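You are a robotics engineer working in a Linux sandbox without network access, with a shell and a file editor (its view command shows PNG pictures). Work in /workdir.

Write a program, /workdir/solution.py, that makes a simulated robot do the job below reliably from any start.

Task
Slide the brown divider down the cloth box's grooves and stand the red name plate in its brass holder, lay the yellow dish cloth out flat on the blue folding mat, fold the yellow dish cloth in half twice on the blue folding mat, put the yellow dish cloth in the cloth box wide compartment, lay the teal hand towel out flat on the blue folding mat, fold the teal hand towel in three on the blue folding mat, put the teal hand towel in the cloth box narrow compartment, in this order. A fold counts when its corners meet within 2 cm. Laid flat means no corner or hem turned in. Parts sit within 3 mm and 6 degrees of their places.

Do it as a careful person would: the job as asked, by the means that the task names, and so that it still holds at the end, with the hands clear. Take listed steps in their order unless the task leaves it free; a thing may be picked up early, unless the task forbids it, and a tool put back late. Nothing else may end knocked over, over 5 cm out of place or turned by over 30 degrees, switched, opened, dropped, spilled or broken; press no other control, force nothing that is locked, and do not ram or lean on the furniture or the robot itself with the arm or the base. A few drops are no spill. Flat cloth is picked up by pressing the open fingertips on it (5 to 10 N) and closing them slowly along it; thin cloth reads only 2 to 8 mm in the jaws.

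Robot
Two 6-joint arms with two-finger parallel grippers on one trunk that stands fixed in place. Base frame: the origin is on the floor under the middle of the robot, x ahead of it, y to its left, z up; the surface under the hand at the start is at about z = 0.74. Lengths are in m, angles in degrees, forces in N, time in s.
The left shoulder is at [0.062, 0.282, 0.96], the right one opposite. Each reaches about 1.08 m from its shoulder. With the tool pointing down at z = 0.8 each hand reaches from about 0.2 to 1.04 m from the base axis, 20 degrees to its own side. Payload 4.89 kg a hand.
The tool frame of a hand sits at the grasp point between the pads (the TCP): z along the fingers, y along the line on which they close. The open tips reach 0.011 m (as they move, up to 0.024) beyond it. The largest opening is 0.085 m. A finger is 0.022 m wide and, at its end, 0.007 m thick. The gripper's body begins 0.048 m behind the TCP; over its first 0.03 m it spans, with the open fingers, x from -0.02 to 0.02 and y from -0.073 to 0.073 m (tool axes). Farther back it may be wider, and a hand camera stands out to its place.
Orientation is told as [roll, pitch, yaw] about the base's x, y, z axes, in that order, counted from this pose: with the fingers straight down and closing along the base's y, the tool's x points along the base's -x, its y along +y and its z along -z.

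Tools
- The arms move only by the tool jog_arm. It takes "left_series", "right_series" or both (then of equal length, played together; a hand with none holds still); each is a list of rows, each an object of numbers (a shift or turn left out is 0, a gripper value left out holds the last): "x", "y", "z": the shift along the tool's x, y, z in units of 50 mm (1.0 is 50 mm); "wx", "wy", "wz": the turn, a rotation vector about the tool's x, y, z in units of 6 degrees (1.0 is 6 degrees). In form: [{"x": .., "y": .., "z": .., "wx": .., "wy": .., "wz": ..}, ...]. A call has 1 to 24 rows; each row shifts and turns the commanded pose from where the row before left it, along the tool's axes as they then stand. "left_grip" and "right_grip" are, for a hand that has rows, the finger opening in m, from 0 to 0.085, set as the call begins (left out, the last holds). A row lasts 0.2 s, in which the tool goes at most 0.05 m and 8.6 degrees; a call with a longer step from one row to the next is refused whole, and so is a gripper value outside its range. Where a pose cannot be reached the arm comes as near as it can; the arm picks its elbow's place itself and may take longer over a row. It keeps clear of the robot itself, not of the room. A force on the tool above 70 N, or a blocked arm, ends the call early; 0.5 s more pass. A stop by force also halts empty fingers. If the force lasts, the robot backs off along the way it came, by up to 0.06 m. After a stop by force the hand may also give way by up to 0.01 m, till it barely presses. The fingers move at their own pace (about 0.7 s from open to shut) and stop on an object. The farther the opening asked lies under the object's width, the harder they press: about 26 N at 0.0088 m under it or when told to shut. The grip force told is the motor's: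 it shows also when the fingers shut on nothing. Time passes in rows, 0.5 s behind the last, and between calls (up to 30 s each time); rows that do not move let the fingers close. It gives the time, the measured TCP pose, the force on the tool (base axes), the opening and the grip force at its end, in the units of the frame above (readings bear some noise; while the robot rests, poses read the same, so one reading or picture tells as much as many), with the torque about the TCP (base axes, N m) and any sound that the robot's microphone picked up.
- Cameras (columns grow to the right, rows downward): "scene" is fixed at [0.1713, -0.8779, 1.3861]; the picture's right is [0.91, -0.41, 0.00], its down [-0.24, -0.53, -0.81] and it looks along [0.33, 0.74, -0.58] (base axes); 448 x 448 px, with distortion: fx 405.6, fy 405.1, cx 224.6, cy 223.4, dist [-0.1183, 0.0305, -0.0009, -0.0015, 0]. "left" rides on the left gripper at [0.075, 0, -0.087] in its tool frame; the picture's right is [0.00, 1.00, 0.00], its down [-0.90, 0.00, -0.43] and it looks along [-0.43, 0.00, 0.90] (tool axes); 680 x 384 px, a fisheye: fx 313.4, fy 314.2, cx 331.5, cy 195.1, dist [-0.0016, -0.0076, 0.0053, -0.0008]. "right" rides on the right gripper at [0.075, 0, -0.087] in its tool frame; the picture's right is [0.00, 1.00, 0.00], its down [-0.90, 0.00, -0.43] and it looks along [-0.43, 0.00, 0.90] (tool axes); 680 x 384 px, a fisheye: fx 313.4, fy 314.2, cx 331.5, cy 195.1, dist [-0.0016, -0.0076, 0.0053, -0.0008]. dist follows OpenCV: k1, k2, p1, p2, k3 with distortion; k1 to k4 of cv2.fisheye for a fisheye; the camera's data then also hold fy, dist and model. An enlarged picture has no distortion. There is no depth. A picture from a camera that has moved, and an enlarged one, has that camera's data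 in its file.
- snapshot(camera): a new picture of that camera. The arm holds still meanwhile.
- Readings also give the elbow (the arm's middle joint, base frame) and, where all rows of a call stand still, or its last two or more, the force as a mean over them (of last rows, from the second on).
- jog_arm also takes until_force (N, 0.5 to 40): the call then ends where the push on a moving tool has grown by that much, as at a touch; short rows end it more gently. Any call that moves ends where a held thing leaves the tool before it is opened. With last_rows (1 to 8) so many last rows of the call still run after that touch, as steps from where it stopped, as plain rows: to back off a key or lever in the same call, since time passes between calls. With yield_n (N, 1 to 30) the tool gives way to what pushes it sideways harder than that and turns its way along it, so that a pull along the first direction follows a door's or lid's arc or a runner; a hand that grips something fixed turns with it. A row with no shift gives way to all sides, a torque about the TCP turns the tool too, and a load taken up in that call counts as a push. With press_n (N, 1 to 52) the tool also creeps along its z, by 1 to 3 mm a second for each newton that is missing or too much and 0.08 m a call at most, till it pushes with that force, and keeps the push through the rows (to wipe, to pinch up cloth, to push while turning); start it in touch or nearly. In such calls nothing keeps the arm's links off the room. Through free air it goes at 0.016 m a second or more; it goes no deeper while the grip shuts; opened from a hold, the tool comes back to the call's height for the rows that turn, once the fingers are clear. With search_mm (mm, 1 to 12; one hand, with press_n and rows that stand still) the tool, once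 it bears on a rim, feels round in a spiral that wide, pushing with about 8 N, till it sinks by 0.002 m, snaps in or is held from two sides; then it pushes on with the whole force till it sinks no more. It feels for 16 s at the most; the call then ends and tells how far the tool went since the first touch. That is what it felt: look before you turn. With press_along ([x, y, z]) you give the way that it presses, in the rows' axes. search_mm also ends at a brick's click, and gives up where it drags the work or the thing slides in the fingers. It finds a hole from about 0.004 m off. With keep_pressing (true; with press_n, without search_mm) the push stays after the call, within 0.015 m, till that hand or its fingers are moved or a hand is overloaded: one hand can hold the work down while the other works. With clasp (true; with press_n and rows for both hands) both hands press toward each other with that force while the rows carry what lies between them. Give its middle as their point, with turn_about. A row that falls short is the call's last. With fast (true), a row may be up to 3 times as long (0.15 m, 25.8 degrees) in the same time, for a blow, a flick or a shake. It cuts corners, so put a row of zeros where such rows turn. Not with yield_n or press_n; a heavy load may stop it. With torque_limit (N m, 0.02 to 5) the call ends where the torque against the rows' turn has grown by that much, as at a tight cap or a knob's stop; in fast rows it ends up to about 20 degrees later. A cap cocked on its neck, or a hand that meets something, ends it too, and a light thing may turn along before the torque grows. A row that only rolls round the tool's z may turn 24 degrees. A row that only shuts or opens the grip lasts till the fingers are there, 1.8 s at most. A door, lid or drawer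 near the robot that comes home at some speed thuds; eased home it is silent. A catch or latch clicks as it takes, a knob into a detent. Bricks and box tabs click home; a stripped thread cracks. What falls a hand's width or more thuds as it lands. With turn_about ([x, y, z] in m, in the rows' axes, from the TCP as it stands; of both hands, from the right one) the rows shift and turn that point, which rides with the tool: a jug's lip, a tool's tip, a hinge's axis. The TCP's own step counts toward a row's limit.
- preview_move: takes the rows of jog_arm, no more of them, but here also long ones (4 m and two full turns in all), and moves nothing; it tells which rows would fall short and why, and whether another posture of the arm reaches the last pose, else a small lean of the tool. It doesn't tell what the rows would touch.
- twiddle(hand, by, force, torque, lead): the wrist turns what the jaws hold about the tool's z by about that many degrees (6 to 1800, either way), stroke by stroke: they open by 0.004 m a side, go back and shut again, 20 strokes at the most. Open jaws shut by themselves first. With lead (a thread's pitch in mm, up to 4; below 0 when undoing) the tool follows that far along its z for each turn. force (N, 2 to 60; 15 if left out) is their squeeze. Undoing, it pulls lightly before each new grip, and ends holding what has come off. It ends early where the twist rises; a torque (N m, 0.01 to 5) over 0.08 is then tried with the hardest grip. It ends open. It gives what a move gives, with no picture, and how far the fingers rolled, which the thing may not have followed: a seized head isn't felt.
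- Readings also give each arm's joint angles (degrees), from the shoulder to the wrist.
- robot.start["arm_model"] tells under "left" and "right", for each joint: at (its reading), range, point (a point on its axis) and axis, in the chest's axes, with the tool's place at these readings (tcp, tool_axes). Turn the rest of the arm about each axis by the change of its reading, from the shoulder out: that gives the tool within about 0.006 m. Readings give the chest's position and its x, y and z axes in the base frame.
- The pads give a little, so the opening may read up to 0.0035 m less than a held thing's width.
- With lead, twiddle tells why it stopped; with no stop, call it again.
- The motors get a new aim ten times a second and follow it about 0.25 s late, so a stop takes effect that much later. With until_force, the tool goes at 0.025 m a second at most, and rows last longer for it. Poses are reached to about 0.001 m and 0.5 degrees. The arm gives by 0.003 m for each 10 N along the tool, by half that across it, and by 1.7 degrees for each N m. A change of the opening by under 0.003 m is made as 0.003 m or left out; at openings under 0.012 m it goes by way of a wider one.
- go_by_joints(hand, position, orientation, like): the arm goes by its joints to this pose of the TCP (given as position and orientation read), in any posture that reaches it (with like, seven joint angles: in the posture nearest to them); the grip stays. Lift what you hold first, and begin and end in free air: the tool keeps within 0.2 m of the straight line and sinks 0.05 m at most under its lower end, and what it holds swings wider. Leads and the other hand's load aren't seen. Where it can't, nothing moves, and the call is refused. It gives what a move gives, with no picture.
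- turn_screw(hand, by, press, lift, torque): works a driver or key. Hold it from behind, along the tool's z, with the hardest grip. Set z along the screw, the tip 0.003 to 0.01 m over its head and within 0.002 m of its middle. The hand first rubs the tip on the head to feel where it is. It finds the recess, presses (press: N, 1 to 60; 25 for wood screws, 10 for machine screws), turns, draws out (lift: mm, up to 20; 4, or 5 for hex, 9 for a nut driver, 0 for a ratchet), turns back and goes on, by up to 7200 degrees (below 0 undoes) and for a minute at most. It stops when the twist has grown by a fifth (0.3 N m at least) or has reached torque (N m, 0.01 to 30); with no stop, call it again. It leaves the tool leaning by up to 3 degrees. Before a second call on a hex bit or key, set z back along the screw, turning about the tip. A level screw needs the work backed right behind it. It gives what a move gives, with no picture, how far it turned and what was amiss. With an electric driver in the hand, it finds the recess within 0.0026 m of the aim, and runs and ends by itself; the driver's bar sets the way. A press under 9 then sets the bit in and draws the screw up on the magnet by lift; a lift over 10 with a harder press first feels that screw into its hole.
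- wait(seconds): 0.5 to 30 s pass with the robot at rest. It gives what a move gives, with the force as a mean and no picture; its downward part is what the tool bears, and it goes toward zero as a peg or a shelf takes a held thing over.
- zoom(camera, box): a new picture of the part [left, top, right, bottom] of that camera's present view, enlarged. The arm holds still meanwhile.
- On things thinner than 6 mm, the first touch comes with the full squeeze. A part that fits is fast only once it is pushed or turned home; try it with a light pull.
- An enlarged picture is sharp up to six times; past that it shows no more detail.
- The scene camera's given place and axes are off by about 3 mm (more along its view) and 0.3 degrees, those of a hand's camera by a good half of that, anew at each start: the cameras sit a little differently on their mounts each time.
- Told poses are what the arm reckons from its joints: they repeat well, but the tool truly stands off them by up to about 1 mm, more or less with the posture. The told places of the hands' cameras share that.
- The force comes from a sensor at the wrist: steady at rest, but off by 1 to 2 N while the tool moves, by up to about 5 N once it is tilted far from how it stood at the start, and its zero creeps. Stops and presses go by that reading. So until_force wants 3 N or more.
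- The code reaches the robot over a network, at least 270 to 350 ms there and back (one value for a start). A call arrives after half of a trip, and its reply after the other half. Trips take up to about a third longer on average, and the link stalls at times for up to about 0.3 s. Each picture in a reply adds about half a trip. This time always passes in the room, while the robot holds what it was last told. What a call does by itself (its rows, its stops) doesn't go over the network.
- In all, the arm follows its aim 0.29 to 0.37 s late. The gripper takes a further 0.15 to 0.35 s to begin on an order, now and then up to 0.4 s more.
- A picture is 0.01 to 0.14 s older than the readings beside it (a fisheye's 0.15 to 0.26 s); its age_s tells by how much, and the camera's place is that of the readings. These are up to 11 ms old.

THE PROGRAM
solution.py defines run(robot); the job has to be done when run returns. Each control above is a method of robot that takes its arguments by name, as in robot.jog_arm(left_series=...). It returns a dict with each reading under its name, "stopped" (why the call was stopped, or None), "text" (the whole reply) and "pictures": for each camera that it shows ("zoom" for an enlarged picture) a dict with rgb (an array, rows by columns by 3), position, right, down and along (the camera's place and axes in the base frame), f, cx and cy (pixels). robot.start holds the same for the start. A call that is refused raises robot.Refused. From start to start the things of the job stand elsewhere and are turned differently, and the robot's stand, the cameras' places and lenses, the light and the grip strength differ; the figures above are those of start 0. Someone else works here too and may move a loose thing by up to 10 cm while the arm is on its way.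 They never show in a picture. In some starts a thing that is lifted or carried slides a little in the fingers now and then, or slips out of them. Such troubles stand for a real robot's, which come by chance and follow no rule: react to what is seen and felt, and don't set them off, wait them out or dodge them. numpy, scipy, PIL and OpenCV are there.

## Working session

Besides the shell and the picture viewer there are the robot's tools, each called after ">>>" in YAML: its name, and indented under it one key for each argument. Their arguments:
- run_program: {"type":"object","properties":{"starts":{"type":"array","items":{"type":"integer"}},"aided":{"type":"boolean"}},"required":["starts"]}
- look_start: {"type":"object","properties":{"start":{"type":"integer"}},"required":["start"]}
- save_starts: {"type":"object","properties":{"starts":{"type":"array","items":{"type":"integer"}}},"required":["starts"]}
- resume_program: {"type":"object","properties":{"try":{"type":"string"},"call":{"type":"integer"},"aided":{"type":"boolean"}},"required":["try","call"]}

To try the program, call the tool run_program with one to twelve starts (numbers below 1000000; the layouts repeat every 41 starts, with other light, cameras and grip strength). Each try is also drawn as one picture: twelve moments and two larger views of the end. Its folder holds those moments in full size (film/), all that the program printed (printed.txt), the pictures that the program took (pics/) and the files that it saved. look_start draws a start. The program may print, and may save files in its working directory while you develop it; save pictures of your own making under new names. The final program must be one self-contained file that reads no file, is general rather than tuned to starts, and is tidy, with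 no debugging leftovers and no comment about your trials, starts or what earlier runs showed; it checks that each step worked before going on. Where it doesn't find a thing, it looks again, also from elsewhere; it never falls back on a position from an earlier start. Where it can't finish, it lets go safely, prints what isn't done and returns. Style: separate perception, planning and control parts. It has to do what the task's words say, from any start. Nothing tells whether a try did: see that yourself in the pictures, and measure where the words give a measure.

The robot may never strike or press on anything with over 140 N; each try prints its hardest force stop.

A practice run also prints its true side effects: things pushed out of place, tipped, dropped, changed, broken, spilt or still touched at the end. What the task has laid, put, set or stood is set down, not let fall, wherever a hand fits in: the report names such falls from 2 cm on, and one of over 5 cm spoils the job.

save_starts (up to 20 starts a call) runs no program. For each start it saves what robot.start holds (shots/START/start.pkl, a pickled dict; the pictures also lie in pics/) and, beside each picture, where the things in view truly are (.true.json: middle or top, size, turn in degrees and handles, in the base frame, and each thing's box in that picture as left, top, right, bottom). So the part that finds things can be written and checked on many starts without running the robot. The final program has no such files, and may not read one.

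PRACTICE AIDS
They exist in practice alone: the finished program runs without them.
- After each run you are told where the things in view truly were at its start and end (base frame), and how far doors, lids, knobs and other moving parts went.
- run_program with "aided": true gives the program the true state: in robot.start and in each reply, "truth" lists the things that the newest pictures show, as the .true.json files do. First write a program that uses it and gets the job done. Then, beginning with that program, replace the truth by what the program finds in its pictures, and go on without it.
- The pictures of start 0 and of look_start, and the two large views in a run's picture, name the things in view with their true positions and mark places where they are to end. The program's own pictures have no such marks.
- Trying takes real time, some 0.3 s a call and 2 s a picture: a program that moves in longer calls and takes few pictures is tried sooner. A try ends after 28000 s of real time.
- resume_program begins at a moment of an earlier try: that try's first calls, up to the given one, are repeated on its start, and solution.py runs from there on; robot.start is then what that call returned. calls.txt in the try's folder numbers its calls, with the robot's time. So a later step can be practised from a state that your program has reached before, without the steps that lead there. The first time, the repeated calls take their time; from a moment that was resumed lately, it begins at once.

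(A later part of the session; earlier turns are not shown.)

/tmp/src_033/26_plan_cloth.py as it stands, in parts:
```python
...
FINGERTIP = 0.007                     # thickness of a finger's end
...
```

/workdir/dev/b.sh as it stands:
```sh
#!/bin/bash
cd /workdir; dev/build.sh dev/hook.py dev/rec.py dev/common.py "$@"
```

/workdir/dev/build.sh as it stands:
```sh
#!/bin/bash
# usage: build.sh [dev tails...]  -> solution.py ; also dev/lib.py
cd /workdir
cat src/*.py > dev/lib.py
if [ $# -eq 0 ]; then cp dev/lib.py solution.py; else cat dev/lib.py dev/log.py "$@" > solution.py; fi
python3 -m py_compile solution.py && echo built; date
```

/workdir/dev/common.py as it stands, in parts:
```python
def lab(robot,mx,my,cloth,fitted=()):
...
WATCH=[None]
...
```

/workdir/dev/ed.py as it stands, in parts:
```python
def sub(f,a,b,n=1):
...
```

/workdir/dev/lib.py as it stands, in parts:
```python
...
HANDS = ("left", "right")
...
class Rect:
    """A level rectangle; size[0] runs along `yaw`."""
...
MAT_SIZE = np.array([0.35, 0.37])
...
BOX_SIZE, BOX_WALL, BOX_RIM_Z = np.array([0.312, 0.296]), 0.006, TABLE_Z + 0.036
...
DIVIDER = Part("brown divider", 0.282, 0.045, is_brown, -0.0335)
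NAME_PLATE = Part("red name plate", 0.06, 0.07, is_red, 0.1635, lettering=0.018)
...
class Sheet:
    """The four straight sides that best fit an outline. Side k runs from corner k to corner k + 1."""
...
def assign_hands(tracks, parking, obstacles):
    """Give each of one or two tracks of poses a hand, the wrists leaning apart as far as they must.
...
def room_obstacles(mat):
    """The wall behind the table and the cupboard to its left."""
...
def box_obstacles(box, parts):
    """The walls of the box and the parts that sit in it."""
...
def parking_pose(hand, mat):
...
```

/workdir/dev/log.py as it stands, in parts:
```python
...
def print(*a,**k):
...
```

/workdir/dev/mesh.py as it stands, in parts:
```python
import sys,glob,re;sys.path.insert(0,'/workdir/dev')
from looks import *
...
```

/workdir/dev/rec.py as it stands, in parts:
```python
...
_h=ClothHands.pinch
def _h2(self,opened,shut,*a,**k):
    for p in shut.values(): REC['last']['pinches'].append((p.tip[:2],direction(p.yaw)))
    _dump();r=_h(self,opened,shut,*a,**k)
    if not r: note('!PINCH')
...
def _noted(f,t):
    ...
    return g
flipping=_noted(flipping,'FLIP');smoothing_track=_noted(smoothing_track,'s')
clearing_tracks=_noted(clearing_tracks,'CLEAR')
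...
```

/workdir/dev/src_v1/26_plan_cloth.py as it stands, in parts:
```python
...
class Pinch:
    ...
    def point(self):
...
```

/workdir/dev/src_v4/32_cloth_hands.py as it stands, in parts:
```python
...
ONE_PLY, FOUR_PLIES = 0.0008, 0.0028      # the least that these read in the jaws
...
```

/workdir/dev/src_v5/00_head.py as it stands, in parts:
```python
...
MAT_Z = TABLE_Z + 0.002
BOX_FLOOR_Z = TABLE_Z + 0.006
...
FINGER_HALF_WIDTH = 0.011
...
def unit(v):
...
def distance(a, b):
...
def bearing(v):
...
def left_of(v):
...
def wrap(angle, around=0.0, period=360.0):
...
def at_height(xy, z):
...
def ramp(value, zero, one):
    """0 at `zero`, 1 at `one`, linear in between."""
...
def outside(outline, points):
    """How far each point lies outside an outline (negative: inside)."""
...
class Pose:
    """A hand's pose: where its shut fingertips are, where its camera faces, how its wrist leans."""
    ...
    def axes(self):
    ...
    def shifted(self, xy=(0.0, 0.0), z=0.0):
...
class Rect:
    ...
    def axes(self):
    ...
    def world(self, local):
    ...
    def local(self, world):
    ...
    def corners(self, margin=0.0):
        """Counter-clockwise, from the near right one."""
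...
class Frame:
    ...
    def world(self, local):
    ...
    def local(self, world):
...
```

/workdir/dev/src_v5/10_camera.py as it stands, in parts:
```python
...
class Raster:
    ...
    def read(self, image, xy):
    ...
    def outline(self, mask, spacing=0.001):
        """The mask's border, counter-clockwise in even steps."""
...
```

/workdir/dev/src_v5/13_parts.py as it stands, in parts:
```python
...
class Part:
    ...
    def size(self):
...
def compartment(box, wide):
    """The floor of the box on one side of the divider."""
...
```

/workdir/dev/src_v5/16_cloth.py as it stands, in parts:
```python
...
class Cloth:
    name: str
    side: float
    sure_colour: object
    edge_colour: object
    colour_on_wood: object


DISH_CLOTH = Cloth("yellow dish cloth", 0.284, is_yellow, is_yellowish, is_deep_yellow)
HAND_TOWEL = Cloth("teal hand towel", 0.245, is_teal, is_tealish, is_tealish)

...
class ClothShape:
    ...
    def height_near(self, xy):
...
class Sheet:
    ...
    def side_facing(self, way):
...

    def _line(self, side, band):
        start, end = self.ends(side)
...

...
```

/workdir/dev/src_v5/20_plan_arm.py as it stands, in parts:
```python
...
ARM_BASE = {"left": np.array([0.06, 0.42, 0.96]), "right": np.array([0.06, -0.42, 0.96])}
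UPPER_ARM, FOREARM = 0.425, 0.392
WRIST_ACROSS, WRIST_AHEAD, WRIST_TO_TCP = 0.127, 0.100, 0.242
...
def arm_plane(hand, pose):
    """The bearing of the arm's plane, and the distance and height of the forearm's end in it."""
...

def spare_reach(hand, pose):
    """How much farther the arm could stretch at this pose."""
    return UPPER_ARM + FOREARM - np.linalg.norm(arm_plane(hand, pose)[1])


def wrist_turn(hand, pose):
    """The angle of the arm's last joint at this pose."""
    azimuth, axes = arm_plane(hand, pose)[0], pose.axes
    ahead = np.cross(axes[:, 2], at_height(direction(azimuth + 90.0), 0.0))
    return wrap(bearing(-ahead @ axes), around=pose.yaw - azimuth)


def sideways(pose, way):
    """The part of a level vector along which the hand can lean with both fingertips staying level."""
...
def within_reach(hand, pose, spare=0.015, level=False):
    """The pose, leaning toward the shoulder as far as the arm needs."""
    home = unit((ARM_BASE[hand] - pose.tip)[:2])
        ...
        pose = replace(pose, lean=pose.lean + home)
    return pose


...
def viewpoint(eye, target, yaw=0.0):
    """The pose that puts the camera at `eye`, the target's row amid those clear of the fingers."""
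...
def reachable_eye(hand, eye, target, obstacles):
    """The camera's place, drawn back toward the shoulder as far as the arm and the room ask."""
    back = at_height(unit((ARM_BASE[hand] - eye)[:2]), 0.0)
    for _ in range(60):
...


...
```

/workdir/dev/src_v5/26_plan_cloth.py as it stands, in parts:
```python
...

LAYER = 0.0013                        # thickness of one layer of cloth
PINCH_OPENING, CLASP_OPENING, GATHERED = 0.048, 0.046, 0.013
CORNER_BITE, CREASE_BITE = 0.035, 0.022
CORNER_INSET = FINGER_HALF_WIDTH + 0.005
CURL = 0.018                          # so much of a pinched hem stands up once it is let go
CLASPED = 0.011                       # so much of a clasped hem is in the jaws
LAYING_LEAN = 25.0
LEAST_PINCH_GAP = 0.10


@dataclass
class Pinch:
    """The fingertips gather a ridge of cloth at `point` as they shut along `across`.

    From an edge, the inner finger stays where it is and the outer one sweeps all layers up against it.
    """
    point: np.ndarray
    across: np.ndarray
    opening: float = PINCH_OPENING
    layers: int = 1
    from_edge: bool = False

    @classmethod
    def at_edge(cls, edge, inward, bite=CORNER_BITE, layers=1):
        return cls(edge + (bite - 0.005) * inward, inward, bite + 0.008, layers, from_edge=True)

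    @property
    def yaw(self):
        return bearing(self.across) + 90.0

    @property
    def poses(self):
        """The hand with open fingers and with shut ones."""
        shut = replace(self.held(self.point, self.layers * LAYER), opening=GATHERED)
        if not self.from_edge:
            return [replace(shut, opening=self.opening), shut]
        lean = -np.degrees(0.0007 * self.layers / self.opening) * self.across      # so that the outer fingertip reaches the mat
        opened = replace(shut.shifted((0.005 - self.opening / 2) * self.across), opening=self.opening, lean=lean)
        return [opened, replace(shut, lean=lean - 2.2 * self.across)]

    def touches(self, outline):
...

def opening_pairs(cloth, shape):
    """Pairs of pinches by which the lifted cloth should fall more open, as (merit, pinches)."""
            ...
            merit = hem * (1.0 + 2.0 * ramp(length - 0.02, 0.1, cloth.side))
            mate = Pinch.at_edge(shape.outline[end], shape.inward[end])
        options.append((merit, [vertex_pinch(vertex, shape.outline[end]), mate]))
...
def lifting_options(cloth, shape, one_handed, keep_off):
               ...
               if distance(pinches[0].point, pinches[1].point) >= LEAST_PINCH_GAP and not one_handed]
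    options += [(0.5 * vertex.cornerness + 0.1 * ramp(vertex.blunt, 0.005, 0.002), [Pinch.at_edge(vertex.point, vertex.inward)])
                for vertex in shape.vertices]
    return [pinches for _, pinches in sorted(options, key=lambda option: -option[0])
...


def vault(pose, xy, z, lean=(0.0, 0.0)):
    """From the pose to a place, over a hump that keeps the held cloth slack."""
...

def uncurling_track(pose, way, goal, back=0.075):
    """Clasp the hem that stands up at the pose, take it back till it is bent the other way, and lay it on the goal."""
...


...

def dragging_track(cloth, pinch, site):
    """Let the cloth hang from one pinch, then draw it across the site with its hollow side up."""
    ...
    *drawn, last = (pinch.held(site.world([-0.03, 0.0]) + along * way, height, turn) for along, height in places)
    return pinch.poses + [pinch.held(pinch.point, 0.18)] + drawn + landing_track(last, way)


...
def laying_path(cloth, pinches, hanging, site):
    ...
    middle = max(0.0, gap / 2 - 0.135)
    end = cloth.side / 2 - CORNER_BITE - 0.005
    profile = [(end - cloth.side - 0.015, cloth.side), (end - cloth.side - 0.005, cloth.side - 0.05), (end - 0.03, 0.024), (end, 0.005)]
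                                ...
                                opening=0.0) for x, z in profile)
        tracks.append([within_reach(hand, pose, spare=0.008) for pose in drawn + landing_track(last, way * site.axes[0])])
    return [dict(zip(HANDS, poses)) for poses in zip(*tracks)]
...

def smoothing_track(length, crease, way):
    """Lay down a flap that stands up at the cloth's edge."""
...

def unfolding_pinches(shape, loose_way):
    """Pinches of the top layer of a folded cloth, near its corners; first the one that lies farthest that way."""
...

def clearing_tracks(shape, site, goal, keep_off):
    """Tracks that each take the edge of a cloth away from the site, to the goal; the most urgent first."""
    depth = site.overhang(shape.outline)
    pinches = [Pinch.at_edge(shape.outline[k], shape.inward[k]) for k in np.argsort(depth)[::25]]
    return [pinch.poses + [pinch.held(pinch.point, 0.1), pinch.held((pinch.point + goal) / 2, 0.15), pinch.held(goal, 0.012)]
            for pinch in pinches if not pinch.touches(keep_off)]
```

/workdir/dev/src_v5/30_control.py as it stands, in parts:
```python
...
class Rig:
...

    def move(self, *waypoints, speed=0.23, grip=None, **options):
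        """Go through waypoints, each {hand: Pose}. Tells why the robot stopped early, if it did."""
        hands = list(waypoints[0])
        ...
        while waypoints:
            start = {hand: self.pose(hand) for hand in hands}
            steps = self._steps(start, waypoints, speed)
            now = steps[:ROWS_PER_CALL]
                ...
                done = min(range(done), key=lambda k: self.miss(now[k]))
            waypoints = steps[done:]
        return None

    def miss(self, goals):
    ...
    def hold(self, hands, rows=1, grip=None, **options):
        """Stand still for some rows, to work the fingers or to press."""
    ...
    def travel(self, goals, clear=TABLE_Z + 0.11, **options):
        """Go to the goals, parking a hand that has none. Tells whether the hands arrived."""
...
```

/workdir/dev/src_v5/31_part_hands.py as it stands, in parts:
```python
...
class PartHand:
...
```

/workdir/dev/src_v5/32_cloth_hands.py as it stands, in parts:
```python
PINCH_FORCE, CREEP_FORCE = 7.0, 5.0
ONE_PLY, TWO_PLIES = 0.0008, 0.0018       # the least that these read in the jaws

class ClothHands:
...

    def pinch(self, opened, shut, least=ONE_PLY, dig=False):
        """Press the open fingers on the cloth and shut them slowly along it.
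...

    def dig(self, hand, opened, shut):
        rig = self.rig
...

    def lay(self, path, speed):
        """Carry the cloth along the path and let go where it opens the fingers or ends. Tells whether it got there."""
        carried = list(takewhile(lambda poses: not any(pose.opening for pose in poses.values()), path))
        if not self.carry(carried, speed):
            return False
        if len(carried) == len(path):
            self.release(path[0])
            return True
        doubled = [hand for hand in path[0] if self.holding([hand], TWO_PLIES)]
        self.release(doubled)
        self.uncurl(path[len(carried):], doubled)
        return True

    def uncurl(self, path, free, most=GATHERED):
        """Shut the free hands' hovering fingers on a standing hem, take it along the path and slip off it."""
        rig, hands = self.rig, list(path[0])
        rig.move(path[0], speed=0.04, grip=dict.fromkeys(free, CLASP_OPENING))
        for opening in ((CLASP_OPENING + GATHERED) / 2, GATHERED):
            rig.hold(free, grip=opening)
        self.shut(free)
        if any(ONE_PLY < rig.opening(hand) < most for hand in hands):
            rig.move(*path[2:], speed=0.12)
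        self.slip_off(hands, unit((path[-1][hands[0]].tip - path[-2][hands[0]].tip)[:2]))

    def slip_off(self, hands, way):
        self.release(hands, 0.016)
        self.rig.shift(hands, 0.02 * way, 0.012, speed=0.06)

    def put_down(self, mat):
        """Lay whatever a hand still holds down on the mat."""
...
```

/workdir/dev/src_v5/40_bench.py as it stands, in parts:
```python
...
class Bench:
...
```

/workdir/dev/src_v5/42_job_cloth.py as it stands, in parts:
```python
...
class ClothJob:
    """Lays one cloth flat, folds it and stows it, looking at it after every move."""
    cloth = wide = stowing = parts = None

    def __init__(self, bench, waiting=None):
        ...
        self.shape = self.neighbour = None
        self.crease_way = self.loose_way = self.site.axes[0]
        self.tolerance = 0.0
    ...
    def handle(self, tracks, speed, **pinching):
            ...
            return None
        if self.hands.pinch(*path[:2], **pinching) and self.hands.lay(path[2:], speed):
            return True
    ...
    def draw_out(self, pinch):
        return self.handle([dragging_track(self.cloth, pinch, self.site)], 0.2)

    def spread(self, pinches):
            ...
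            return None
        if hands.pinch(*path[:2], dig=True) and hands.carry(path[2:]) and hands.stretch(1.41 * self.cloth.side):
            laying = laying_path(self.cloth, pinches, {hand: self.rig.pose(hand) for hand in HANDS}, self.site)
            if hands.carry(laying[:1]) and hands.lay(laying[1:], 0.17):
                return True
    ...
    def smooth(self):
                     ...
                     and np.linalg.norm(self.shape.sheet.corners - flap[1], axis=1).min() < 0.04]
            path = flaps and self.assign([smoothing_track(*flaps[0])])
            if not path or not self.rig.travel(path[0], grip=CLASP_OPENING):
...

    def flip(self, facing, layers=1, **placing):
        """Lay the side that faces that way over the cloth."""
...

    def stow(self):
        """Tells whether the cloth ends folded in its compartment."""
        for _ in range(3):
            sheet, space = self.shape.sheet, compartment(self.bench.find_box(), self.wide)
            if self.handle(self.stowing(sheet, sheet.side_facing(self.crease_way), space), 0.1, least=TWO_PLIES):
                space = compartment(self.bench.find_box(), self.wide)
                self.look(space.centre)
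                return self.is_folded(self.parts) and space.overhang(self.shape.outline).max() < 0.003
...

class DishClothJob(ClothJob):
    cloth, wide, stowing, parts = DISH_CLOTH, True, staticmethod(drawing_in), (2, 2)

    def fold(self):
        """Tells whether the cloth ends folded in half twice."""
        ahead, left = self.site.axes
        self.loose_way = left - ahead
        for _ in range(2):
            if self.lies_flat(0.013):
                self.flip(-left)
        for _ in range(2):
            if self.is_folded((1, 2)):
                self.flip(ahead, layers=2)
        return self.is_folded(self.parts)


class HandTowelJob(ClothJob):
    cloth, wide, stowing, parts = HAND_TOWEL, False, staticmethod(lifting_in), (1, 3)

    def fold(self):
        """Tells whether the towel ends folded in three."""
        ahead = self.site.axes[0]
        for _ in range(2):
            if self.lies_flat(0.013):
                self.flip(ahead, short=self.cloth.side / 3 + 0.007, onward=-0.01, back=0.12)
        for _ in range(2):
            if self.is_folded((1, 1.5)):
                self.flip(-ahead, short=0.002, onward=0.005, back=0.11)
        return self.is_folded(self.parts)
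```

```bash
cd /workdir && cat dev/ed.py && python3 - <<'EOF'
import sys;sys.path.insert(0,'dev')
from ed import *
import re
def rep(f,a,b):
    s=open(f).read();assert s.count(a)==1,(f,a,s.count(a));open(f,'w').write(s.replace(a,b))
def between(f,a,b,new):
    s=open(f).read();i=s.index(a);j=s.index(b,i) if b else len(s);open(f,'w').write(s[:i]+new+s[j:])
f='src/16_cloth.py'
rep(f,"    side: float\n    sure","    side: float\n    bite: float               # the least length that doubles up between the fingers\n    sure")
rep(f,'0.284, is_yellow','0.284, 0.0355, is_yellow');rep(f,'0.245, is_teal,','0.245, 0.0375, is_teal,')

f='src/20_plan_arm.py'
rep(f,"UPPER_ARM, FOREARM = 0.425, 0.392","UPPER_ARM, FOREARM, ARM_FOLDED = 0.425, 0.392, 0.165")
between(f,"def spare_reach","def wrist_turn",'''def spare_reach(hand, pose):
    """How much farther the arm could stretch or fold at this pose."""
    stretch = np.linalg.norm(arm_plane(hand, pose)[1])
    return min(UPPER_ARM + FOREARM - stretch, stretch - ARM_FOLDED)


def easing_way(hand, pose):
    """The level direction in which the wrist gains spare reach."""
    return unit((ARM_BASE[hand] - pose.tip)[:2]) * np.sign(np.linalg.norm(arm_plane(hand, pose)[1]) - UPPER_ARM)


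''')
between(f,'    """The pose, leaning toward the shoulder',"    return pose\n",'''    """The pose, leaning as far as the arm needs."""
    way = sideways(pose, easing_way(hand, pose)) if level else easing_way(hand, pose)
    for _ in range(50):
        if spare_reach(hand, pose) >= spare:
            break
        pose = replace(pose, lean=pose.lean + way)
''')
rep(f,'''    """The camera's place, drawn back toward the shoulder as far as the arm and the room ask."""
    back = at_height(unit((ARM_BASE[hand] - eye)[:2]), 0.0)''','''    """The camera's place, shifted as far as the arm and the room ask."""
    back = at_height(easing_way(hand, viewpoint(eye, target)), 0.0)''')

f='src/26_plan_cloth.py'
between(f,"LAYER = 0.0013","def opening_pairs",'''LAYER = 0.0013                        # thickness of one layer of cloth
PINCH_OPENING, CLASP_OPENING, GATHERED = 0.048, 0.046, 0.013
CREASE_BITE, CREASE_ROLL = 0.022, 0.014
CORNER_INSET = FINGER_HALF_WIDTH + 0.005
CLASPED = 0.012                       # so much of a clasped hem is in the jaws
LAYING_LEAN = 25.0
LEAST_PINCH_GAP = 0.10


@dataclass
class Pinch:
    """The fingertips gather a ridge of cloth at `point` as they shut along `across`.

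    In a one-sided pinch the inner finger, to which `across` points, stays where it is.
    """
    point: np.ndarray
    across: np.ndarray
    opening: float = PINCH_OPENING
    layers: int = 1
    one_sided: bool = False
    step: float = 0.0         # the outer fingertip stands so much lower than the inner one
    wipe: float = 0.0         # the hand comes down aslant from so much farther in
    roll: float = 0.0         # the pressing hand draws the top so far inward before it shuts

    @classmethod
    def at_edge(cls, edge, inward, bite, layers=1, roll=0.0):
        """The outer finger comes down beside the cloth and sweeps all layers up against the inner one."""
        return cls(edge + (bite + roll - 0.005) * inward, inward, bite + roll + 0.008, layers, True, 0.0007 * layers, roll=roll)

    @classmethod
    def on_hem(cls, hem, inward, bite):
        """The outer finger wipes the hem flat and treads on it."""
        return cls(hem + (bite - 0.005) * inward, inward, bite - 0.003, one_sided=True, wipe=0.022)

    @classmethod
    def on_line(cls, point, inward, bite):
        """Both fingers stand on the cloth and raise a ridge whose top is at that point."""
        return cls(point + (bite / 2 - 0.004) * inward, inward, bite + 0.002, one_sided=True)

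    @property
    def yaw(self):
        return bearing(self.across) + 90.0

    @property
    def poses(self):
        """The hand as it hovers, lands, begins to shut and has gathered the cloth."""
        shut = replace(self.held(self.point, self.layers * LAYER), opening=GATHERED)
        opened = replace(shut, opening=self.opening)
        if self.one_sided:
            lean = -np.degrees(self.step / self.opening) * self.across
            opened = replace(opened.shifted((0.005 - self.opening / 2) * self.across), lean=lean)
            shut = replace(shut, lean=lean - 2.2 * self.across)
        landed = opened.shifted(-self.roll * self.across)
        return [landed.shifted(self.wipe * self.across, 0.005 + self.wipe / 2), landed, opened, shut]

    def touches(self, outline):
        """Whether an open finger would come down on what lies within the outline."""
        middle = self.poses[1].tip[:2]
        return outside(outline, [middle + way * (self.opening + FINGERTIP) / 2 * self.across for way in (1, -1)]).min() < 0.015

    def held(self, xy, height, turn=0.0):
        return Pose(at_height(xy, MAT_Z + height), self.yaw + turn)


def vertex_pinch(cloth, vertex, toward):
    """A pinch at a vertex, across the leg that points most nearly toward a place."""
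    if not 68.0 < vertex.angle < 125.0:
        return Pinch.at_edge(vertex.point, vertex.inward, cloth.bite)
    way = int(np.argmax([leg @ (toward - vertex.point) for leg in vertex.legs]))
    inset = CORNER_INSET + 0.01 * ramp(vertex.angle, 88.0, 68.0)
    return Pinch.at_edge(vertex.point + inset * vertex.legs[way], left_of(vertex.legs[way]) * (1, -1)[way], cloth.bite)


def corner_offsets(sheet, side, inset=CORNER_INSET):
    return np.array([-1.0, 1.0]) * (sheet.lengths[side % 4] / 2 - inset)


''')
s=open(f).read()
s=re.sub(r'vertex_pinch\((?!cloth)','vertex_pinch(cloth, ',s)
s=s.replace("Pinch.at_edge(shape.outline[end], shape.inward[end])","Pinch.at_edge(shape.outline[end], shape.inward[end], cloth.bite)")
s=s.replace("""    options += [(0.5 * vertex.cornerness + 0.1 * ramp(vertex.blunt, 0.005, 0.002), [Pinch.at_edge(vertex.point, vertex.inward)])
                for vertex in shape.vertices]""","""    options += [(0.5 * vertex.cornerness + 0.1 * ramp(vertex.blunt, 0.005, 0.002),
                 [Pinch.at_edge(vertex.point, vertex.inward, cloth.bite)]) for vertex in shape.vertices]""")
open(f,'w').write(s)
between(f,"def uncurling_track","def dragging_track",'''def slipping_off(track, way):
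    """The track, and after it the pose to which the slackened fingers slip off what they held."""
    return track + [track[-1].shifted(0.018 * way, 0.012)]


def uncurling_track(pose, way, goal):
    """Clasp the hem that stands up at the pose, take it back till it is bent the other way, and lay it on the goal."""
    clasp = [replace(pose, opening=CLASP_OPENING), replace(pose, opening=GATHERED)]
    bent = vault(pose, pose.tip[:2] - 0.075 * way, pose.tip[2] + 0.021, LAYING_LEAN * way)
    return slipping_off(clasp + bent + vault(bent[-1], goal - CLASPED * way, pose.tip[2] + 0.011), way)


def landing_track(cloth, pose, way, onward=0.01):
    """Set a pinched hem down at the pose, then take the curl out of it and lay it that much farther on."""
    hem = pose.tip[:2] + cloth.bite * way
    return [pose] + uncurling_track(pose.shifted((cloth.bite / 2 - 0.003) * way, -0.001), way, hem + onward * way)


''')
rep(f,"drawn + landing_track(last, way)","drawn + landing_track(cloth, last, way)")
rep(f,"cloth.side / 2 - CORNER_BITE - 0.005","cloth.side / 2 - cloth.bite - 0.005")
rep(f,"""        tracks.append([within_reach(hand, pose, spare=0.008) for pose in drawn + landing_track(last, way * site.axes[0])])""",
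"""        track = drawn + landing_track(cloth, last, way * site.axes[0])
        tracks.append([within_reach(hand, pose, spare=0.008) for pose in track])""")
between(f,"def smoothing_track","def unfolding_pinches",'''def smoothing_track(cloth, length, crease, way):
    """Lay down a flap that stands up at the cloth's edge."""
    border = crease + length * way
    clasp = Pose(at_height(border - max(length, cloth.bite / 2) * way, MAT_Z + 0.004), bearing(way) + 90.0)
    return uncurling_track(clasp, way, border)


def flipping(cloth, shape, side, layers, beyond=0.0):
    """Take a side by its corners and lay it over the cloth, so much beyond the opposite side."""
    sheet, tracks = shape.sheet, []
    for offset, far_offset in zip(corner_offsets(sheet, side), -corner_offsets(sheet, side + 2)):
        hem, far = sheet.hem(side, offset), sheet.hem(side + 2, far_offset)
        if layers == 1:
            pinch = Pinch.on_hem(hem, sheet.inward(side), cloth.bite)
        else:
            pinch = Pinch.at_edge(sheet.edge(side, offset), sheet.inward(side), cloth.bite, layers)
        way = unit(far - hem)
        landing = far + (beyond - cloth.bite) * way
        ground = max(layers * LAYER, shape.height_near(landing + cloth.bite / 2 * way) - 0.003)
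        *over, last = vault(pinch.held(pinch.point, layers * LAYER), landing, MAT_Z + ground + layers * LAYER + 0.0035)
        tracks.append(pinch.poses + over + landing_track(cloth, last, way, onward=0.0))
    return tracks


def pleating(cloth, sheet, side):
    """Lift the line a third in from a side and lay it on the opposite hem, which folds the cloth in three."""
    tracks = []
    for offset, far_offset in zip(corner_offsets(sheet, side, 0.028), -corner_offsets(sheet, side + 2, 0.028)):
        hem, far = sheet.hem(side, offset), sheet.hem(side + 2, far_offset)
        way = unit(far - hem)
        pinch = Pinch.on_line(hem + 0.308 * (far - hem), way, cloth.bite)
        landing = far + (0.004 - cloth.bite / 2) * way
        tracks.append(slipping_off(pinch.poses + vault(pinch.held(pinch.point, LAYER), landing, MAT_Z + 0.01, LAYING_LEAN * way), way))
    return tracks


def drawing_in(pinch, space):
    """Draw a folded cloth round and in over the box's wall, trailing behind the hand, down to the floor."""
    wall = space.size[1] / 2
    lined_up = min(wall + 0.15, space.local(pinch.point)[1] - 0.01)
    places = [(xy, 0.03) for xy in np.linspace(pinch.point, space.world([0.0, lined_up]), 4)]
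    profile = ((wall + 0.08, 0.04), (wall + 0.03, 0.06), (wall - 0.03, 0.06), (-0.05, 0.035),
               (-0.078, BOX_FLOOR_Z - MAT_Z + pinch.layers * LAYER + 0.004))
    places += [(space.world([0.0, y]), z) for y, z in profile if y < lined_up]
    track, tail = pinch.poses, pinch.point + 0.06 * pinch.across
    for xy, z in places:
        tail = xy + 0.06 * unit(tail - xy)
        track.append(pinch.held(xy, z, wrap(bearing(tail - xy) - bearing(pinch.across))))
    return track


def stowing_by_crease(sheet, side, space):
    """Draw a cloth in by the crease of its last fold."""
    *drawn, last = drawing_in(Pinch.at_edge(sheet.edge(side), sheet.inward(side), CREASE_BITE, 4, CREASE_ROLL), space)
    return slipping_off(drawn + [replace(last, lean=-LAYING_LEAN * space.axes[1])], -space.axes[1])


def stowing_by_end(cloth, sheet, thin_way, space):
    """Draw a strip in by the end that faces the box, a little toward its thin side."""
    side = sheet.side_facing(-space.axes[1])
    offset = -0.008 * left_of(sheet.inward(side)) @ thin_way
    *drawn, last = drawing_in(Pinch.at_edge(sheet.edge(side, offset), sheet.inward(side), cloth.bite, 3), space)
    return drawn + landing_track(cloth, last, -space.axes[1], onward=0.0)


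''')
rep(f,"def clearing_tracks(shape, site, goal, keep_off):","def clearing_tracks(cloth, shape, site, goal, keep_off):")
rep(f,"shape.inward[k]) for k","shape.inward[k], cloth.bite) for k")
between(f,"    return [pinch.poses + [pinch.held(pinch.point, 0.1)",None,'''    return [pinch.poses + [pinch.held(xy, z) for xy, z in ((pinch.point, 0.1), ((pinch.point + goal) / 2, 0.15), (goal, 0.012), (goal, 0.04))]
            for pinch in pinches if not pinch.touches(keep_off)]
''')

f='src/16_cloth.py'
rep(f,'''    def _line(self, side, band):''','''    def hem(self, side, offset):
        """Where that point of the outline would lie if the hem were pressed flat."""
        edge, inward = self.edge(side, offset), self.inward(side)
        return edge - max(0.0, (edge - self.corners[side % 4]) @ inward - 0.0015) * inward

    def _line(self, side, band):''')

f='src/30_control.py'
rep(f,'''grip=None, **options):
        """Go through waypoints, each {hand: Pose}. Tells why the robot stopped early, if it did."""''','''grip=None, start=None, **options):
        """Go through waypoints, each {hand: Pose}. Tells why the robot stopped early, if it did.

        `start` is where the hands were last sent, for when something pushes them off it.
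        """''')
rep(f,"            start = {hand: self.pose(hand) for hand in hands}\n            steps","            start = start or {hand: self.pose(hand) for hand in hands}\n            steps")
rep(f,"            waypoints = steps[done:]\n","            waypoints, start = steps[done:], None\n")

f='src/32_cloth_hands.py'
between(f,"    def pinch(self","    def dig(",'''    def pinch(self, path, least=ONE_PLY, force=CREEP_FORCE, dig=False):
        """Press the open fingers on the cloth and shut them slowly along it, as the path's first poses tell.

        Returns the rest of the path if each hand holds at least that much; else spreads the cloth out again.
        With `dig`, a hand that stays empty beside a full one tries once more, farther in.
        """
        rig, (hovering, landed, opened, shut, *onward) = self.rig, path
        if not rig.travel(hovering, grip={hand: pose.opening for hand, pose in opened.items()}):
            return None
        touching = {hand: pose.shifted(z=0.003) for hand, pose in landed.items()}
        if rig.miss(touching) > 0.008:
            rig.move(touching, speed=0.05)
        self.bear_down(opened, force)
        if any(distance(landed[hand].tip, opened[hand].tip) > 0.002 for hand in opened):
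            self.creep(opened, force)
        self.gather(opened, shut, 4, force)
        self.shut(opened)
        empty = [hand for hand in opened if not self.holding([hand])]
        if dig and len(empty) == 1 and len(opened) == 2:
            self.dig(empty[0], opened[empty[0]], shut[empty[0]])
        if self.holding(opened, least):
            return onward
        self.gather(shut, opened, 2, CREEP_FORCE)
        return None

''')
between(f,"    def lay(self","    def put_down",'''    def lay(self, path, speed):
        """Carry the cloth along the path, taking it anew where the fingers open. Tells whether it got there."""
        carried = list(takewhile(lambda poses: not any(pose.opening for pose in poses.values()), path[:-1]))
        if not (self.carry(carried[:1], speed) and self.carry(carried[1:], speed)):
            return False
        if len(carried) == len(path) - 1:
            self.slip_off(path[-1])
        else:
            doubled = [hand for hand in path[0] if self.holding([hand], TWO_PLIES)]
            self.release(doubled)
            self.uncurl(path[len(carried):], doubled, start=carried[-1])
        return True

    def uncurl(self, path, free, most=GATHERED, start=None):
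        """Shut the free hands' hovering fingers on a standing hem, take it along the path and slip off it."""
        rig = self.rig
        rig.move(path[0], speed=0.04, grip=dict.fromkeys(free, CLASP_OPENING), start=start)
        for opening in ((CLASP_OPENING + GATHERED) / 2, GATHERED):
            rig.hold(free, grip=opening)
        self.shut(free)
        if any(ONE_PLY < rig.opening(hand) < most for hand in path[0]):
            rig.move(*path[2:-1], speed=0.12)
        self.slip_off({hand: rig.pose(hand).shifted((pose.tip - path[-2][hand].tip)[:2], 0.012) for hand, pose in path[-1].items()})

    def slip_off(self, poses):
        self.release(poses, 0.016)
        self.rig.move(poses, speed=0.06)

''')

f='src/42_job_cloth.py'
rep(f,'''        if self.hands.pinch(*path[:2], **pinching) and self.hands.lay(path[2:], speed):''','''        path = self.hands.pinch(path, **pinching)
        if path and self.hands.lay(path, speed):''')
rep(f,"clearing_tracks(shape,","clearing_tracks(self.waiting, shape,")
rep(f,'''        if hands.pinch(*path[:2], dig=True) and hands.carry(path[2:]) and hands.stretch''','''        path = hands.pinch(path, dig=True)
        if path and hands.carry(path) and hands.stretch''')
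rep(f,"if hands.carry(laying[:1]) and hands.lay(laying[1:], 0.17):","if hands.lay(laying, 0.17):")
rep(f,"smoothing_track(*flaps[0])","smoothing_track(self.cloth, *flaps[0])")
rep(f,"        return self.handle([dragging_track(self.cloth, pinch, self.site)], 0.2)","        return self.handle([dragging_track(self.cloth, pinch, self.site)], 0.2, force=CREEP_FORCE if pinch.one_sided else PINCH_FORCE)")
rep(f,"    cloth = wide = stowing = parts = None","    cloth = wide = parts = None")
between(f,"    def flip(self","    def stow",'''    def stowing(self, space):
        raise NotImplementedError

''')
rep(f,'''            sheet, space = self.shape.sheet, compartment(self.bench.find_box(), self.wide)
            if self.handle(self.stowing(sheet, sheet.side_facing(self.crease_way), space), 0.1, least=TWO_PLIES):''','''            space = compartment(self.bench.find_box(), self.wide)
            if self.handle([self.stowing(space)], 0.1, least=FOUR_PLIES):''')
rep(f,"self.crease_way = self.loose_way = self.site.axes[0]","self.loose_way = self.site.axes[0]")
between(f,"class DishClothJob",None,'''class DishClothJob(ClothJob):
    cloth, wide, parts = DISH_CLOTH, True, (2, 2)

    def fold(self):
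        """Tells whether the cloth ends folded in half twice."""
        ahead, left = self.site.axes
        self.loose_way = left - ahead
        for _ in range(2):
            if self.lies_flat(0.013):
                self.flip(-left, layers=1, beyond=0.0, force=PINCH_FORCE)
        for _ in range(2):
            if self.is_folded((1, 2)):
                self.flip(ahead, layers=2, beyond=0.006, force=CREEP_FORCE)
        return self.is_folded(self.parts)

    def flip(self, facing, layers, beyond, force):
        """Lay the side that faces that way over the cloth."""
        self.handle(flipping(self.cloth, self.shape, self.shape.sheet.side_facing(facing), layers, beyond), 0.15, force=force)
        self.look()

    def stowing(self, space):
        return stowing_by_crease(self.shape.sheet, self.shape.sheet.side_facing(self.site.axes[0]), space)


class HandTowelJob(ClothJob):
    cloth, wide, parts = HAND_TOWEL, False, (1, 3)

    def fold(self):
        """Tells whether the towel ends folded in three."""
        for _ in range(2):
            if self.lies_flat(0.013):
                sheet = self.shape.sheet
                self.handle(pleating(self.cloth, sheet, sheet.side_facing(self.site.axes[0])), 0.12, force=PINCH_FORCE)
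                self.look()
        return self.is_folded(self.parts)

    def stowing(self, space):
        return stowing_by_end(self.cloth, self.shape.sheet, -self.site.axes[0], space)
''')
rep('src/32_cloth_hands.py',"ONE_PLY, TWO_PLIES = 0.0008, 0.0018       #","ONE_PLY, TWO_PLIES, FOUR_PLIES = 0.0008, 0.0018, 0.0027       #")
rep('dev/rec.py','''def _h2(self,opened,shut,*a,**k):
    for p in shut.values()''','''def _h2(self,path,*a,**k):
    for p in path[3].values()''')
rep('dev/rec.py',"_h(self,opened,shut,*a,**k)","_h(self,path,*a,**k)")
rep('dev/rec.py',"flipping=_noted(flipping,'FLIP');","flipping=_noted(flipping,'FLIP');pleating=_noted(pleating,'F3');")
EOF
cat > dev/t38.py <<'EOF'
@guarded
def run(robot):
    y=robot.start['clock'];_b.print(y)
    T=[t for t in robot.start['truth'] if t['name'].startswith('blue')]
    mx,my,cl=KEY[min(KEY,key=lambda k:abs(k-y))]
    J=lab(robot,mx,my,cl);rig=J.rig;WATCH[0]=cl.name
    J.look()
    ok=J.fold();side(rig,at_height(J.shape.centre,0.75),0.13)
    _b.print(ok,J.stow())
    side(rig,at_height(J.shape.centre,0.75),0.13)
EOF
grep -E "^ *(83|76|79|93)\b" runs/031_start{7,5,1,16}/calls.txt | cut -c1-100; grep -n "obstacles\|room_gap" src/20_plan_arm.py | sed -n 1,3p
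```

```text
def sub(f,a,b,n=1):
    f='/workdir/src/'+f;s=open(f).read();assert a in s,(f,a);open(f,'w').write(s.replace(a,b) if n==0 else s.replace(a,b,n))
def cut(f,a,b,new):
    "replace from marker a up to (not including) marker b (None: to the end)"
    f='/workdir/src/'+f;s=open(f).read();i=s.index(a);j=len(s) if b is None else s.index(b,i+1);open(f,'w').write(s[:i]+new+s[j:])
runs/031_start7/calls.txt:76 143.2 s jog_arm
runs/031_start7/calls.txt:79 148.3 s zoom
runs/031_start7/calls.txt:83 152.5 s zoom
runs/031_start7/calls.txt:93 182.6 s zoom
runs/031_start5/calls.txt:76 140.3 s zoom
runs/031_start5/calls.txt:79 153.5 s jog_arm
runs/031_start5/calls.txt:83 164.5 s jog_arm
runs/031_start5/calls.txt:93 179.4 s jog_arm
runs/031_start1/calls.txt:76 147.5 s jog_arm
runs/031_start1/calls.txt:79 149.9 s zoom
runs/031_start1/calls.txt:83 166.9 s jog_arm
runs/031_start1/calls.txt:93 183.9 s jog_arm
runs/031_start16/calls.txt:76 149.4 s jog_arm
runs/031_start16/calls.txt:79 155.5 s jog_arm
runs/031_start16/calls.txt:83 165.3 s jog_arm
runs/031_start16/calls.txt:93 181.5 s zoom
90:def room_gap(hand, pose, obstacles):
94:    for obstacle in obstacles:
101:def ways_to_follow(hand, track, obstacles):
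```

```bash
cd /workdir && echo "KEY={152.5:(0.52,-0.08,DISH_CLOTH),140.3:(0.67,0.02,HAND_TOWEL),149.9:(0.52,-0.13,HAND_TOWEL),181.5:(0.57,-0.03,HAND_TOWEL)}" >> dev/t38.py && dev/b.sh dev/t38.py && cat > dev/feas5.py <<'EOF'
import sys;sys.path.insert(0,'/workdir/dev')
from lib import *
class S:
    def __init__(s,r):
        c=r.corners();s.outline=np.concatenate([np.linspace(a,b,200)[:-1] for a,b in zip(c,np.roll(c,-1,0))]);s.sheet=Sheet(s.outline)
    def height_near(s,xy): return 0.003
M=[(.52,-.13),(.52,-.08),(.52,.02),(.57,-.13),(.57,.07),(.62,-.13),(.67,-.13),(.67,.02)]
def rep(tr,mat,ob):
    p=assign_hands(tr,{h:parking_pose(h,mat) for h in HANDS},ob)
    if p is None: return 'NONE'
    return ''.join(h[0] for h in p[0])+'%d/%d'%(max(distance(p[0][h].lean,t[0].lean) for h,t in zip(p[0],tr)),max(distance(q[h].lean,t[k].lean) for k,q in enumerate(p) for h,t in zip(p[0],tr)))
for m in M:
  for yaw in (-6,6):
    mat=Rect(np.array(m),MAT_SIZE,0.);box=Rect(mat.world([0.0075,-0.35]),BOX_SIZE,0.)
    ob=room_obstacles(mat)+box_obstacles(box,[DIVIDER,NAME_PLATE]);c=mat.world([0,-0.018])
    R=lambda o,s:S(Rect(c+np.array(o),np.array(s),yaw))
    f=R([0,0],[.284,.284]);h=R([0,.071],[.284,.142]);q=R([-.071,.071],[.142,.142]);t=R([0,0],[.245,.245]);z=R([-.083,0],[.079,.245])
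    print(m,yaw,'F1',rep(flipping(DISH_CLOTH,f,f.sheet.side_facing([0,-1]),1),mat,ob),'F2',rep(flipping(DISH_CLOTH,h,h.sheet.side_facing([1,0]),2,0.006),mat,ob),
      'SY',rep([stowing_by_crease(q.sheet,q.sheet.side_facing([1,0]),compartment(box,True))],mat,ob),'F3',rep(pleating(HAND_TOWEL,t.sheet,t.sheet.side_facing([1,0])),mat,ob),
      'ST',rep([stowing_by_end(HAND_TOWEL,z.sheet,np.array([-1.,0]),compartment(box,False))],mat,ob))
EOF
python3 dev/feas5.py
```

```text
built
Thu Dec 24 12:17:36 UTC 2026
(0.52, -0.13) -6 F1 lr0/0 F2 rl0/0 SY r0/0 F3 rl0/0 ST r0/0
(0.52, -0.13) 6 F1 rl0/0 F2 rl0/0 SY r0/0 F3 rl0/4 ST r0/0
(0.52, -0.08) -6 F1 lr0/0 F2 rl0/0 SY r0/0 F3 rl0/0 ST r0/0
(0.52, -0.08) 6 F1 rl0/0 F2 rl0/0 SY r0/0 F3 rl0/0 ST r0/0
(0.52, 0.02) -6 F1 lr0/0 F2 rl0/0 SY r0/0 F3 rl0/0 ST r0/0
(0.52, 0.02) 6 F1 lr0/0 F2 rl0/0 SY r0/0 F3 rl0/0 ST r0/0
(0.57, -0.13) -6 F1 lr0/0 F2 rl0/0 SY r0/0 F3 rl0/0 ST r0/0
(0.57, -0.13) 6 F1 lr0/0 F2 rl0/0 SY r0/0 F3 rl0/0 ST r0/0
(0.57, 0.07) -6 F1 rl0/0 F2 rl0/0 SY r0/0 F3 rl0/0 ST r0/0
(0.57, 0.07) 6 F1 rl0/0 F2 rl0/0 SY r0/0 F3 rl0/0 ST r0/0
(0.62, -0.13) -6 F1 lr0/0 F2 rl0/0 SY r0/0 F3 rl0/0 ST r0/0
(0.62, -0.13) 6 F1 lr0/0 F2 rl0/0 SY r0/0 F3 rl0/0 ST r0/0
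(0.67, -0.13) -6 F1 lr0/2 F2 rl0/0 SY r0/0 F3 rl0/0 ST r0/0
(0.67, -0.13) 6 F1 lr0/0 F2 rl0/0 SY r0/0 F3 rl0/0 ST r0/0
(0.67, 0.02) -6 F1 rl0/0 F2 rl0/0 SY r0/0 F3 rl0/0 ST r0/0
(0.67, 0.02) 6 F1 rl0/0 F2 rl0/0 SY r0/0 F3 rl0/0 ST r0/0
```

>>> resume_program:
  try: "runs/031_start5"
  call: 76
  aided: true

```text
start 5: the program ran to its end; ended at 255 s after 72 calls; force stops 0; side effects: none; picture: runs/069_start5/film.png
truly, at the start (base frame, m): brown divider middle [0.912, -0.01, 0.768], turned -105.0 degrees; red name plate middle [0.97, -0.026, 0.781], turned -105.0 degrees; yellow dish cloth middle [0.588, 0.305, 0.759], its own corners [[0.575, 0.319, 0.741], [0.546, 0.243, 0.743], [0.653, 0.286, 0.741], [0.567, 0.398, 0.741]], 23% lying open; blue folding mat top [0.67, 0.02, 0.742], turned -90.0 degrees; cloth box wide compartment top [0.738, -0.33, 0.746], turned -90.0 degrees; teal hand towel middle [0.805, 0.332, 0.752], its own corners [[0.843, 0.42, 0.762], [0.876, 0.336, 0.741], [0.869, 0.218, 0.743], [0.71, 0.331, 0.742]], 40% lying open; cloth box narrow compartment top [0.584, -0.33, 0.746], turned -90.0 degrees; cloth box middle [0.685, -0.33, 0.758], turned -90.0 degrees; slotted rest middle [0.941, -0.018, 0.749], turned -105.0 degrees
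truly, at the end (base frame, m): brown divider middle [0.912, -0.01, 0.768], turned -105.0 degrees; red name plate middle [0.97, -0.026, 0.781], turned -105.0 degrees; yellow dish cloth middle [0.588, 0.305, 0.759], its own corners [[0.575, 0.319, 0.741], [0.546, 0.243, 0.743], [0.653, 0.286, 0.741], [0.567, 0.398, 0.741]], 23% lying open; blue folding mat top [0.67, 0.02, 0.742], turned -90.0 degrees; cloth box wide compartment top [0.737, -0.331, 0.746], turned -90.0 degrees; teal hand towel middle [0.583, -0.312, 0.755], its own corners [[0.528, -0.272, 0.747], [0.625, -0.193, 0.776], [0.597, -0.221, 0.761], [0.617, -0.458, 0.762]], 41% lying open; cloth box narrow compartment top [0.583, -0.331, 0.746], turned -90.0 degrees; cloth box middle [0.685, -0.331, 0.758], turned -90.0 degrees
truly, parts that move: number thirty-four staff locker door turns from 0 (shut) to 92 (open) degrees: 0 at the start, 0 to 0 on the way, 0 at the end
140.3
True False
```

>>> resume_program:
  try: "runs/031_start7"
  call: 83
  aided: true

```text
start 7: the program ran to its end; ended at 326 s after 96 calls; force stops 0; side effects: none; picture: runs/070_start7/film.png
truly, at the start (base frame, m): brown divider middle [0.764, -0.137, 0.768], turned -82.0 degrees; red name plate middle [0.823, -0.129, 0.781], turned -82.0 degrees; yellow dish cloth middle [0.465, 0.197, 0.76], its own corners [[0.442, 0.217, 0.741], [0.45, 0.134, 0.741], [0.519, 0.186, 0.741], [0.449, 0.303, 0.741]], 25% lying open; blue folding mat top [0.52, -0.08, 0.742], turned -90.0 degrees; cloth box wide compartment top [0.587, -0.43, 0.746], turned -90.0 degrees; teal hand towel middle [0.685, 0.207, 0.754], its own corners [[0.764, 0.254, 0.779], [0.758, 0.172, 0.741], [0.714, 0.081,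 0.743], [0.553, 0.208, 0.741]], 45% lying open; cloth box narrow compartment top [0.433, -0.43, 0.746], turned -90.0 degrees; cloth box middle [0.535, -0.43, 0.758], turned -90.0 degrees; slotted rest middle [0.794, -0.133, 0.749], turned -82.0 degrees
truly, at the end (base frame, m): brown divider middle [0.764, -0.137, 0.768], turned -82.0 degrees; red name plate middle [0.823, -0.129, 0.781], turned -82.0 degrees; yellow dish cloth middle [0.586, -0.458, 0.753], its own corners [[0.608, -0.39, 0.754], [0.629, -0.405, 0.751], [0.647, -0.394, 0.76], [0.644, -0.392, 0.751]], 22% lying open; blue folding mat top [0.52, -0.08, 0.742], turned -90.0 degrees; cloth box wide compartment top [0.588, -0.43, 0.746], turned -90.0 degrees; teal hand towel middle [0.685, 0.207, 0.754], its own corners [[0.764, 0.254, 0.779], [0.758, 0.172, 0.741], [0.714, 0.081, 0.743], [0.553, 0.209, 0.743]], 45% lying open; cloth box narrow compartment top [0.434, -0.43, 0.746], turned -90.0 degrees; cloth box middle [0.535, -0.43, 0.758], turned -90.0 degrees; slotted rest middle [0.794, -0.133, 0.749], turned -82.0 degrees
truly, parts that move: number thirty-four staff locker door turns from 0 (shut) to 92 (open) degrees: 0 at the start, 0 to 0 on the way, 0 at the end
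152.5
True False
```

```bash
cd /workdir; ls -ld --time-style=full-iso runs/069*/solution.py runs/070*/solution.py runs/069*/film.png runs/070*/film.png; python3 dev/sumlog.py -a runs/069* runs/070*
```

```text
-rw-r--r-- 1 agent agent 1082115 1970-01-01 00:00:00.000000000 +0000 runs/069_start5/film.png
-rw-r--r-- 1 agent agent  111208 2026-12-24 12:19:10.134161389 +0000 runs/069_start5/solution.py
-rw-r--r-- 1 agent agent 1079509 1970-01-01 00:00:00.000000000 +0000 runs/070_start7/film.png
-rw-r--r-- 1 agent agent  111208 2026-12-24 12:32:20.871207783 +0000 runs/070_start7/solution.py
== runs/069_start5
   0 t c10 0.997 [246 245 244 245] sd 2.0  top 13 F3 l2.4/r1.9
   1 t c29 0.310 [75 246 77 246] sd 2.0  top 24 STOW r10.8 r1.9
   2 t c65 0.376 [105 244 107 192] sd 8.0  top 43 
   3 t c71 0.376 [104 245 110 190] sd 9.0  top 43 
== runs/070_start7
   0 y c10 0.988 [282 283 279 284] sd 1.0  top 12 FLIP l2.9/r2.4 r1.9
   1 y c36 0.450 [288 127 286 128] sd 3.0 H 23/36 top 20 FLIP l6.1/r4.5 l3.5/r2.9
   2 y c62 0.208 [128 124 143 126] sd 3.0 Q 36(xy 33) top 35 STOW r4.5
   3 y c95 0.191 [120 134 125 125] sd 10.0 Q 39(xy 39) top 46 
```

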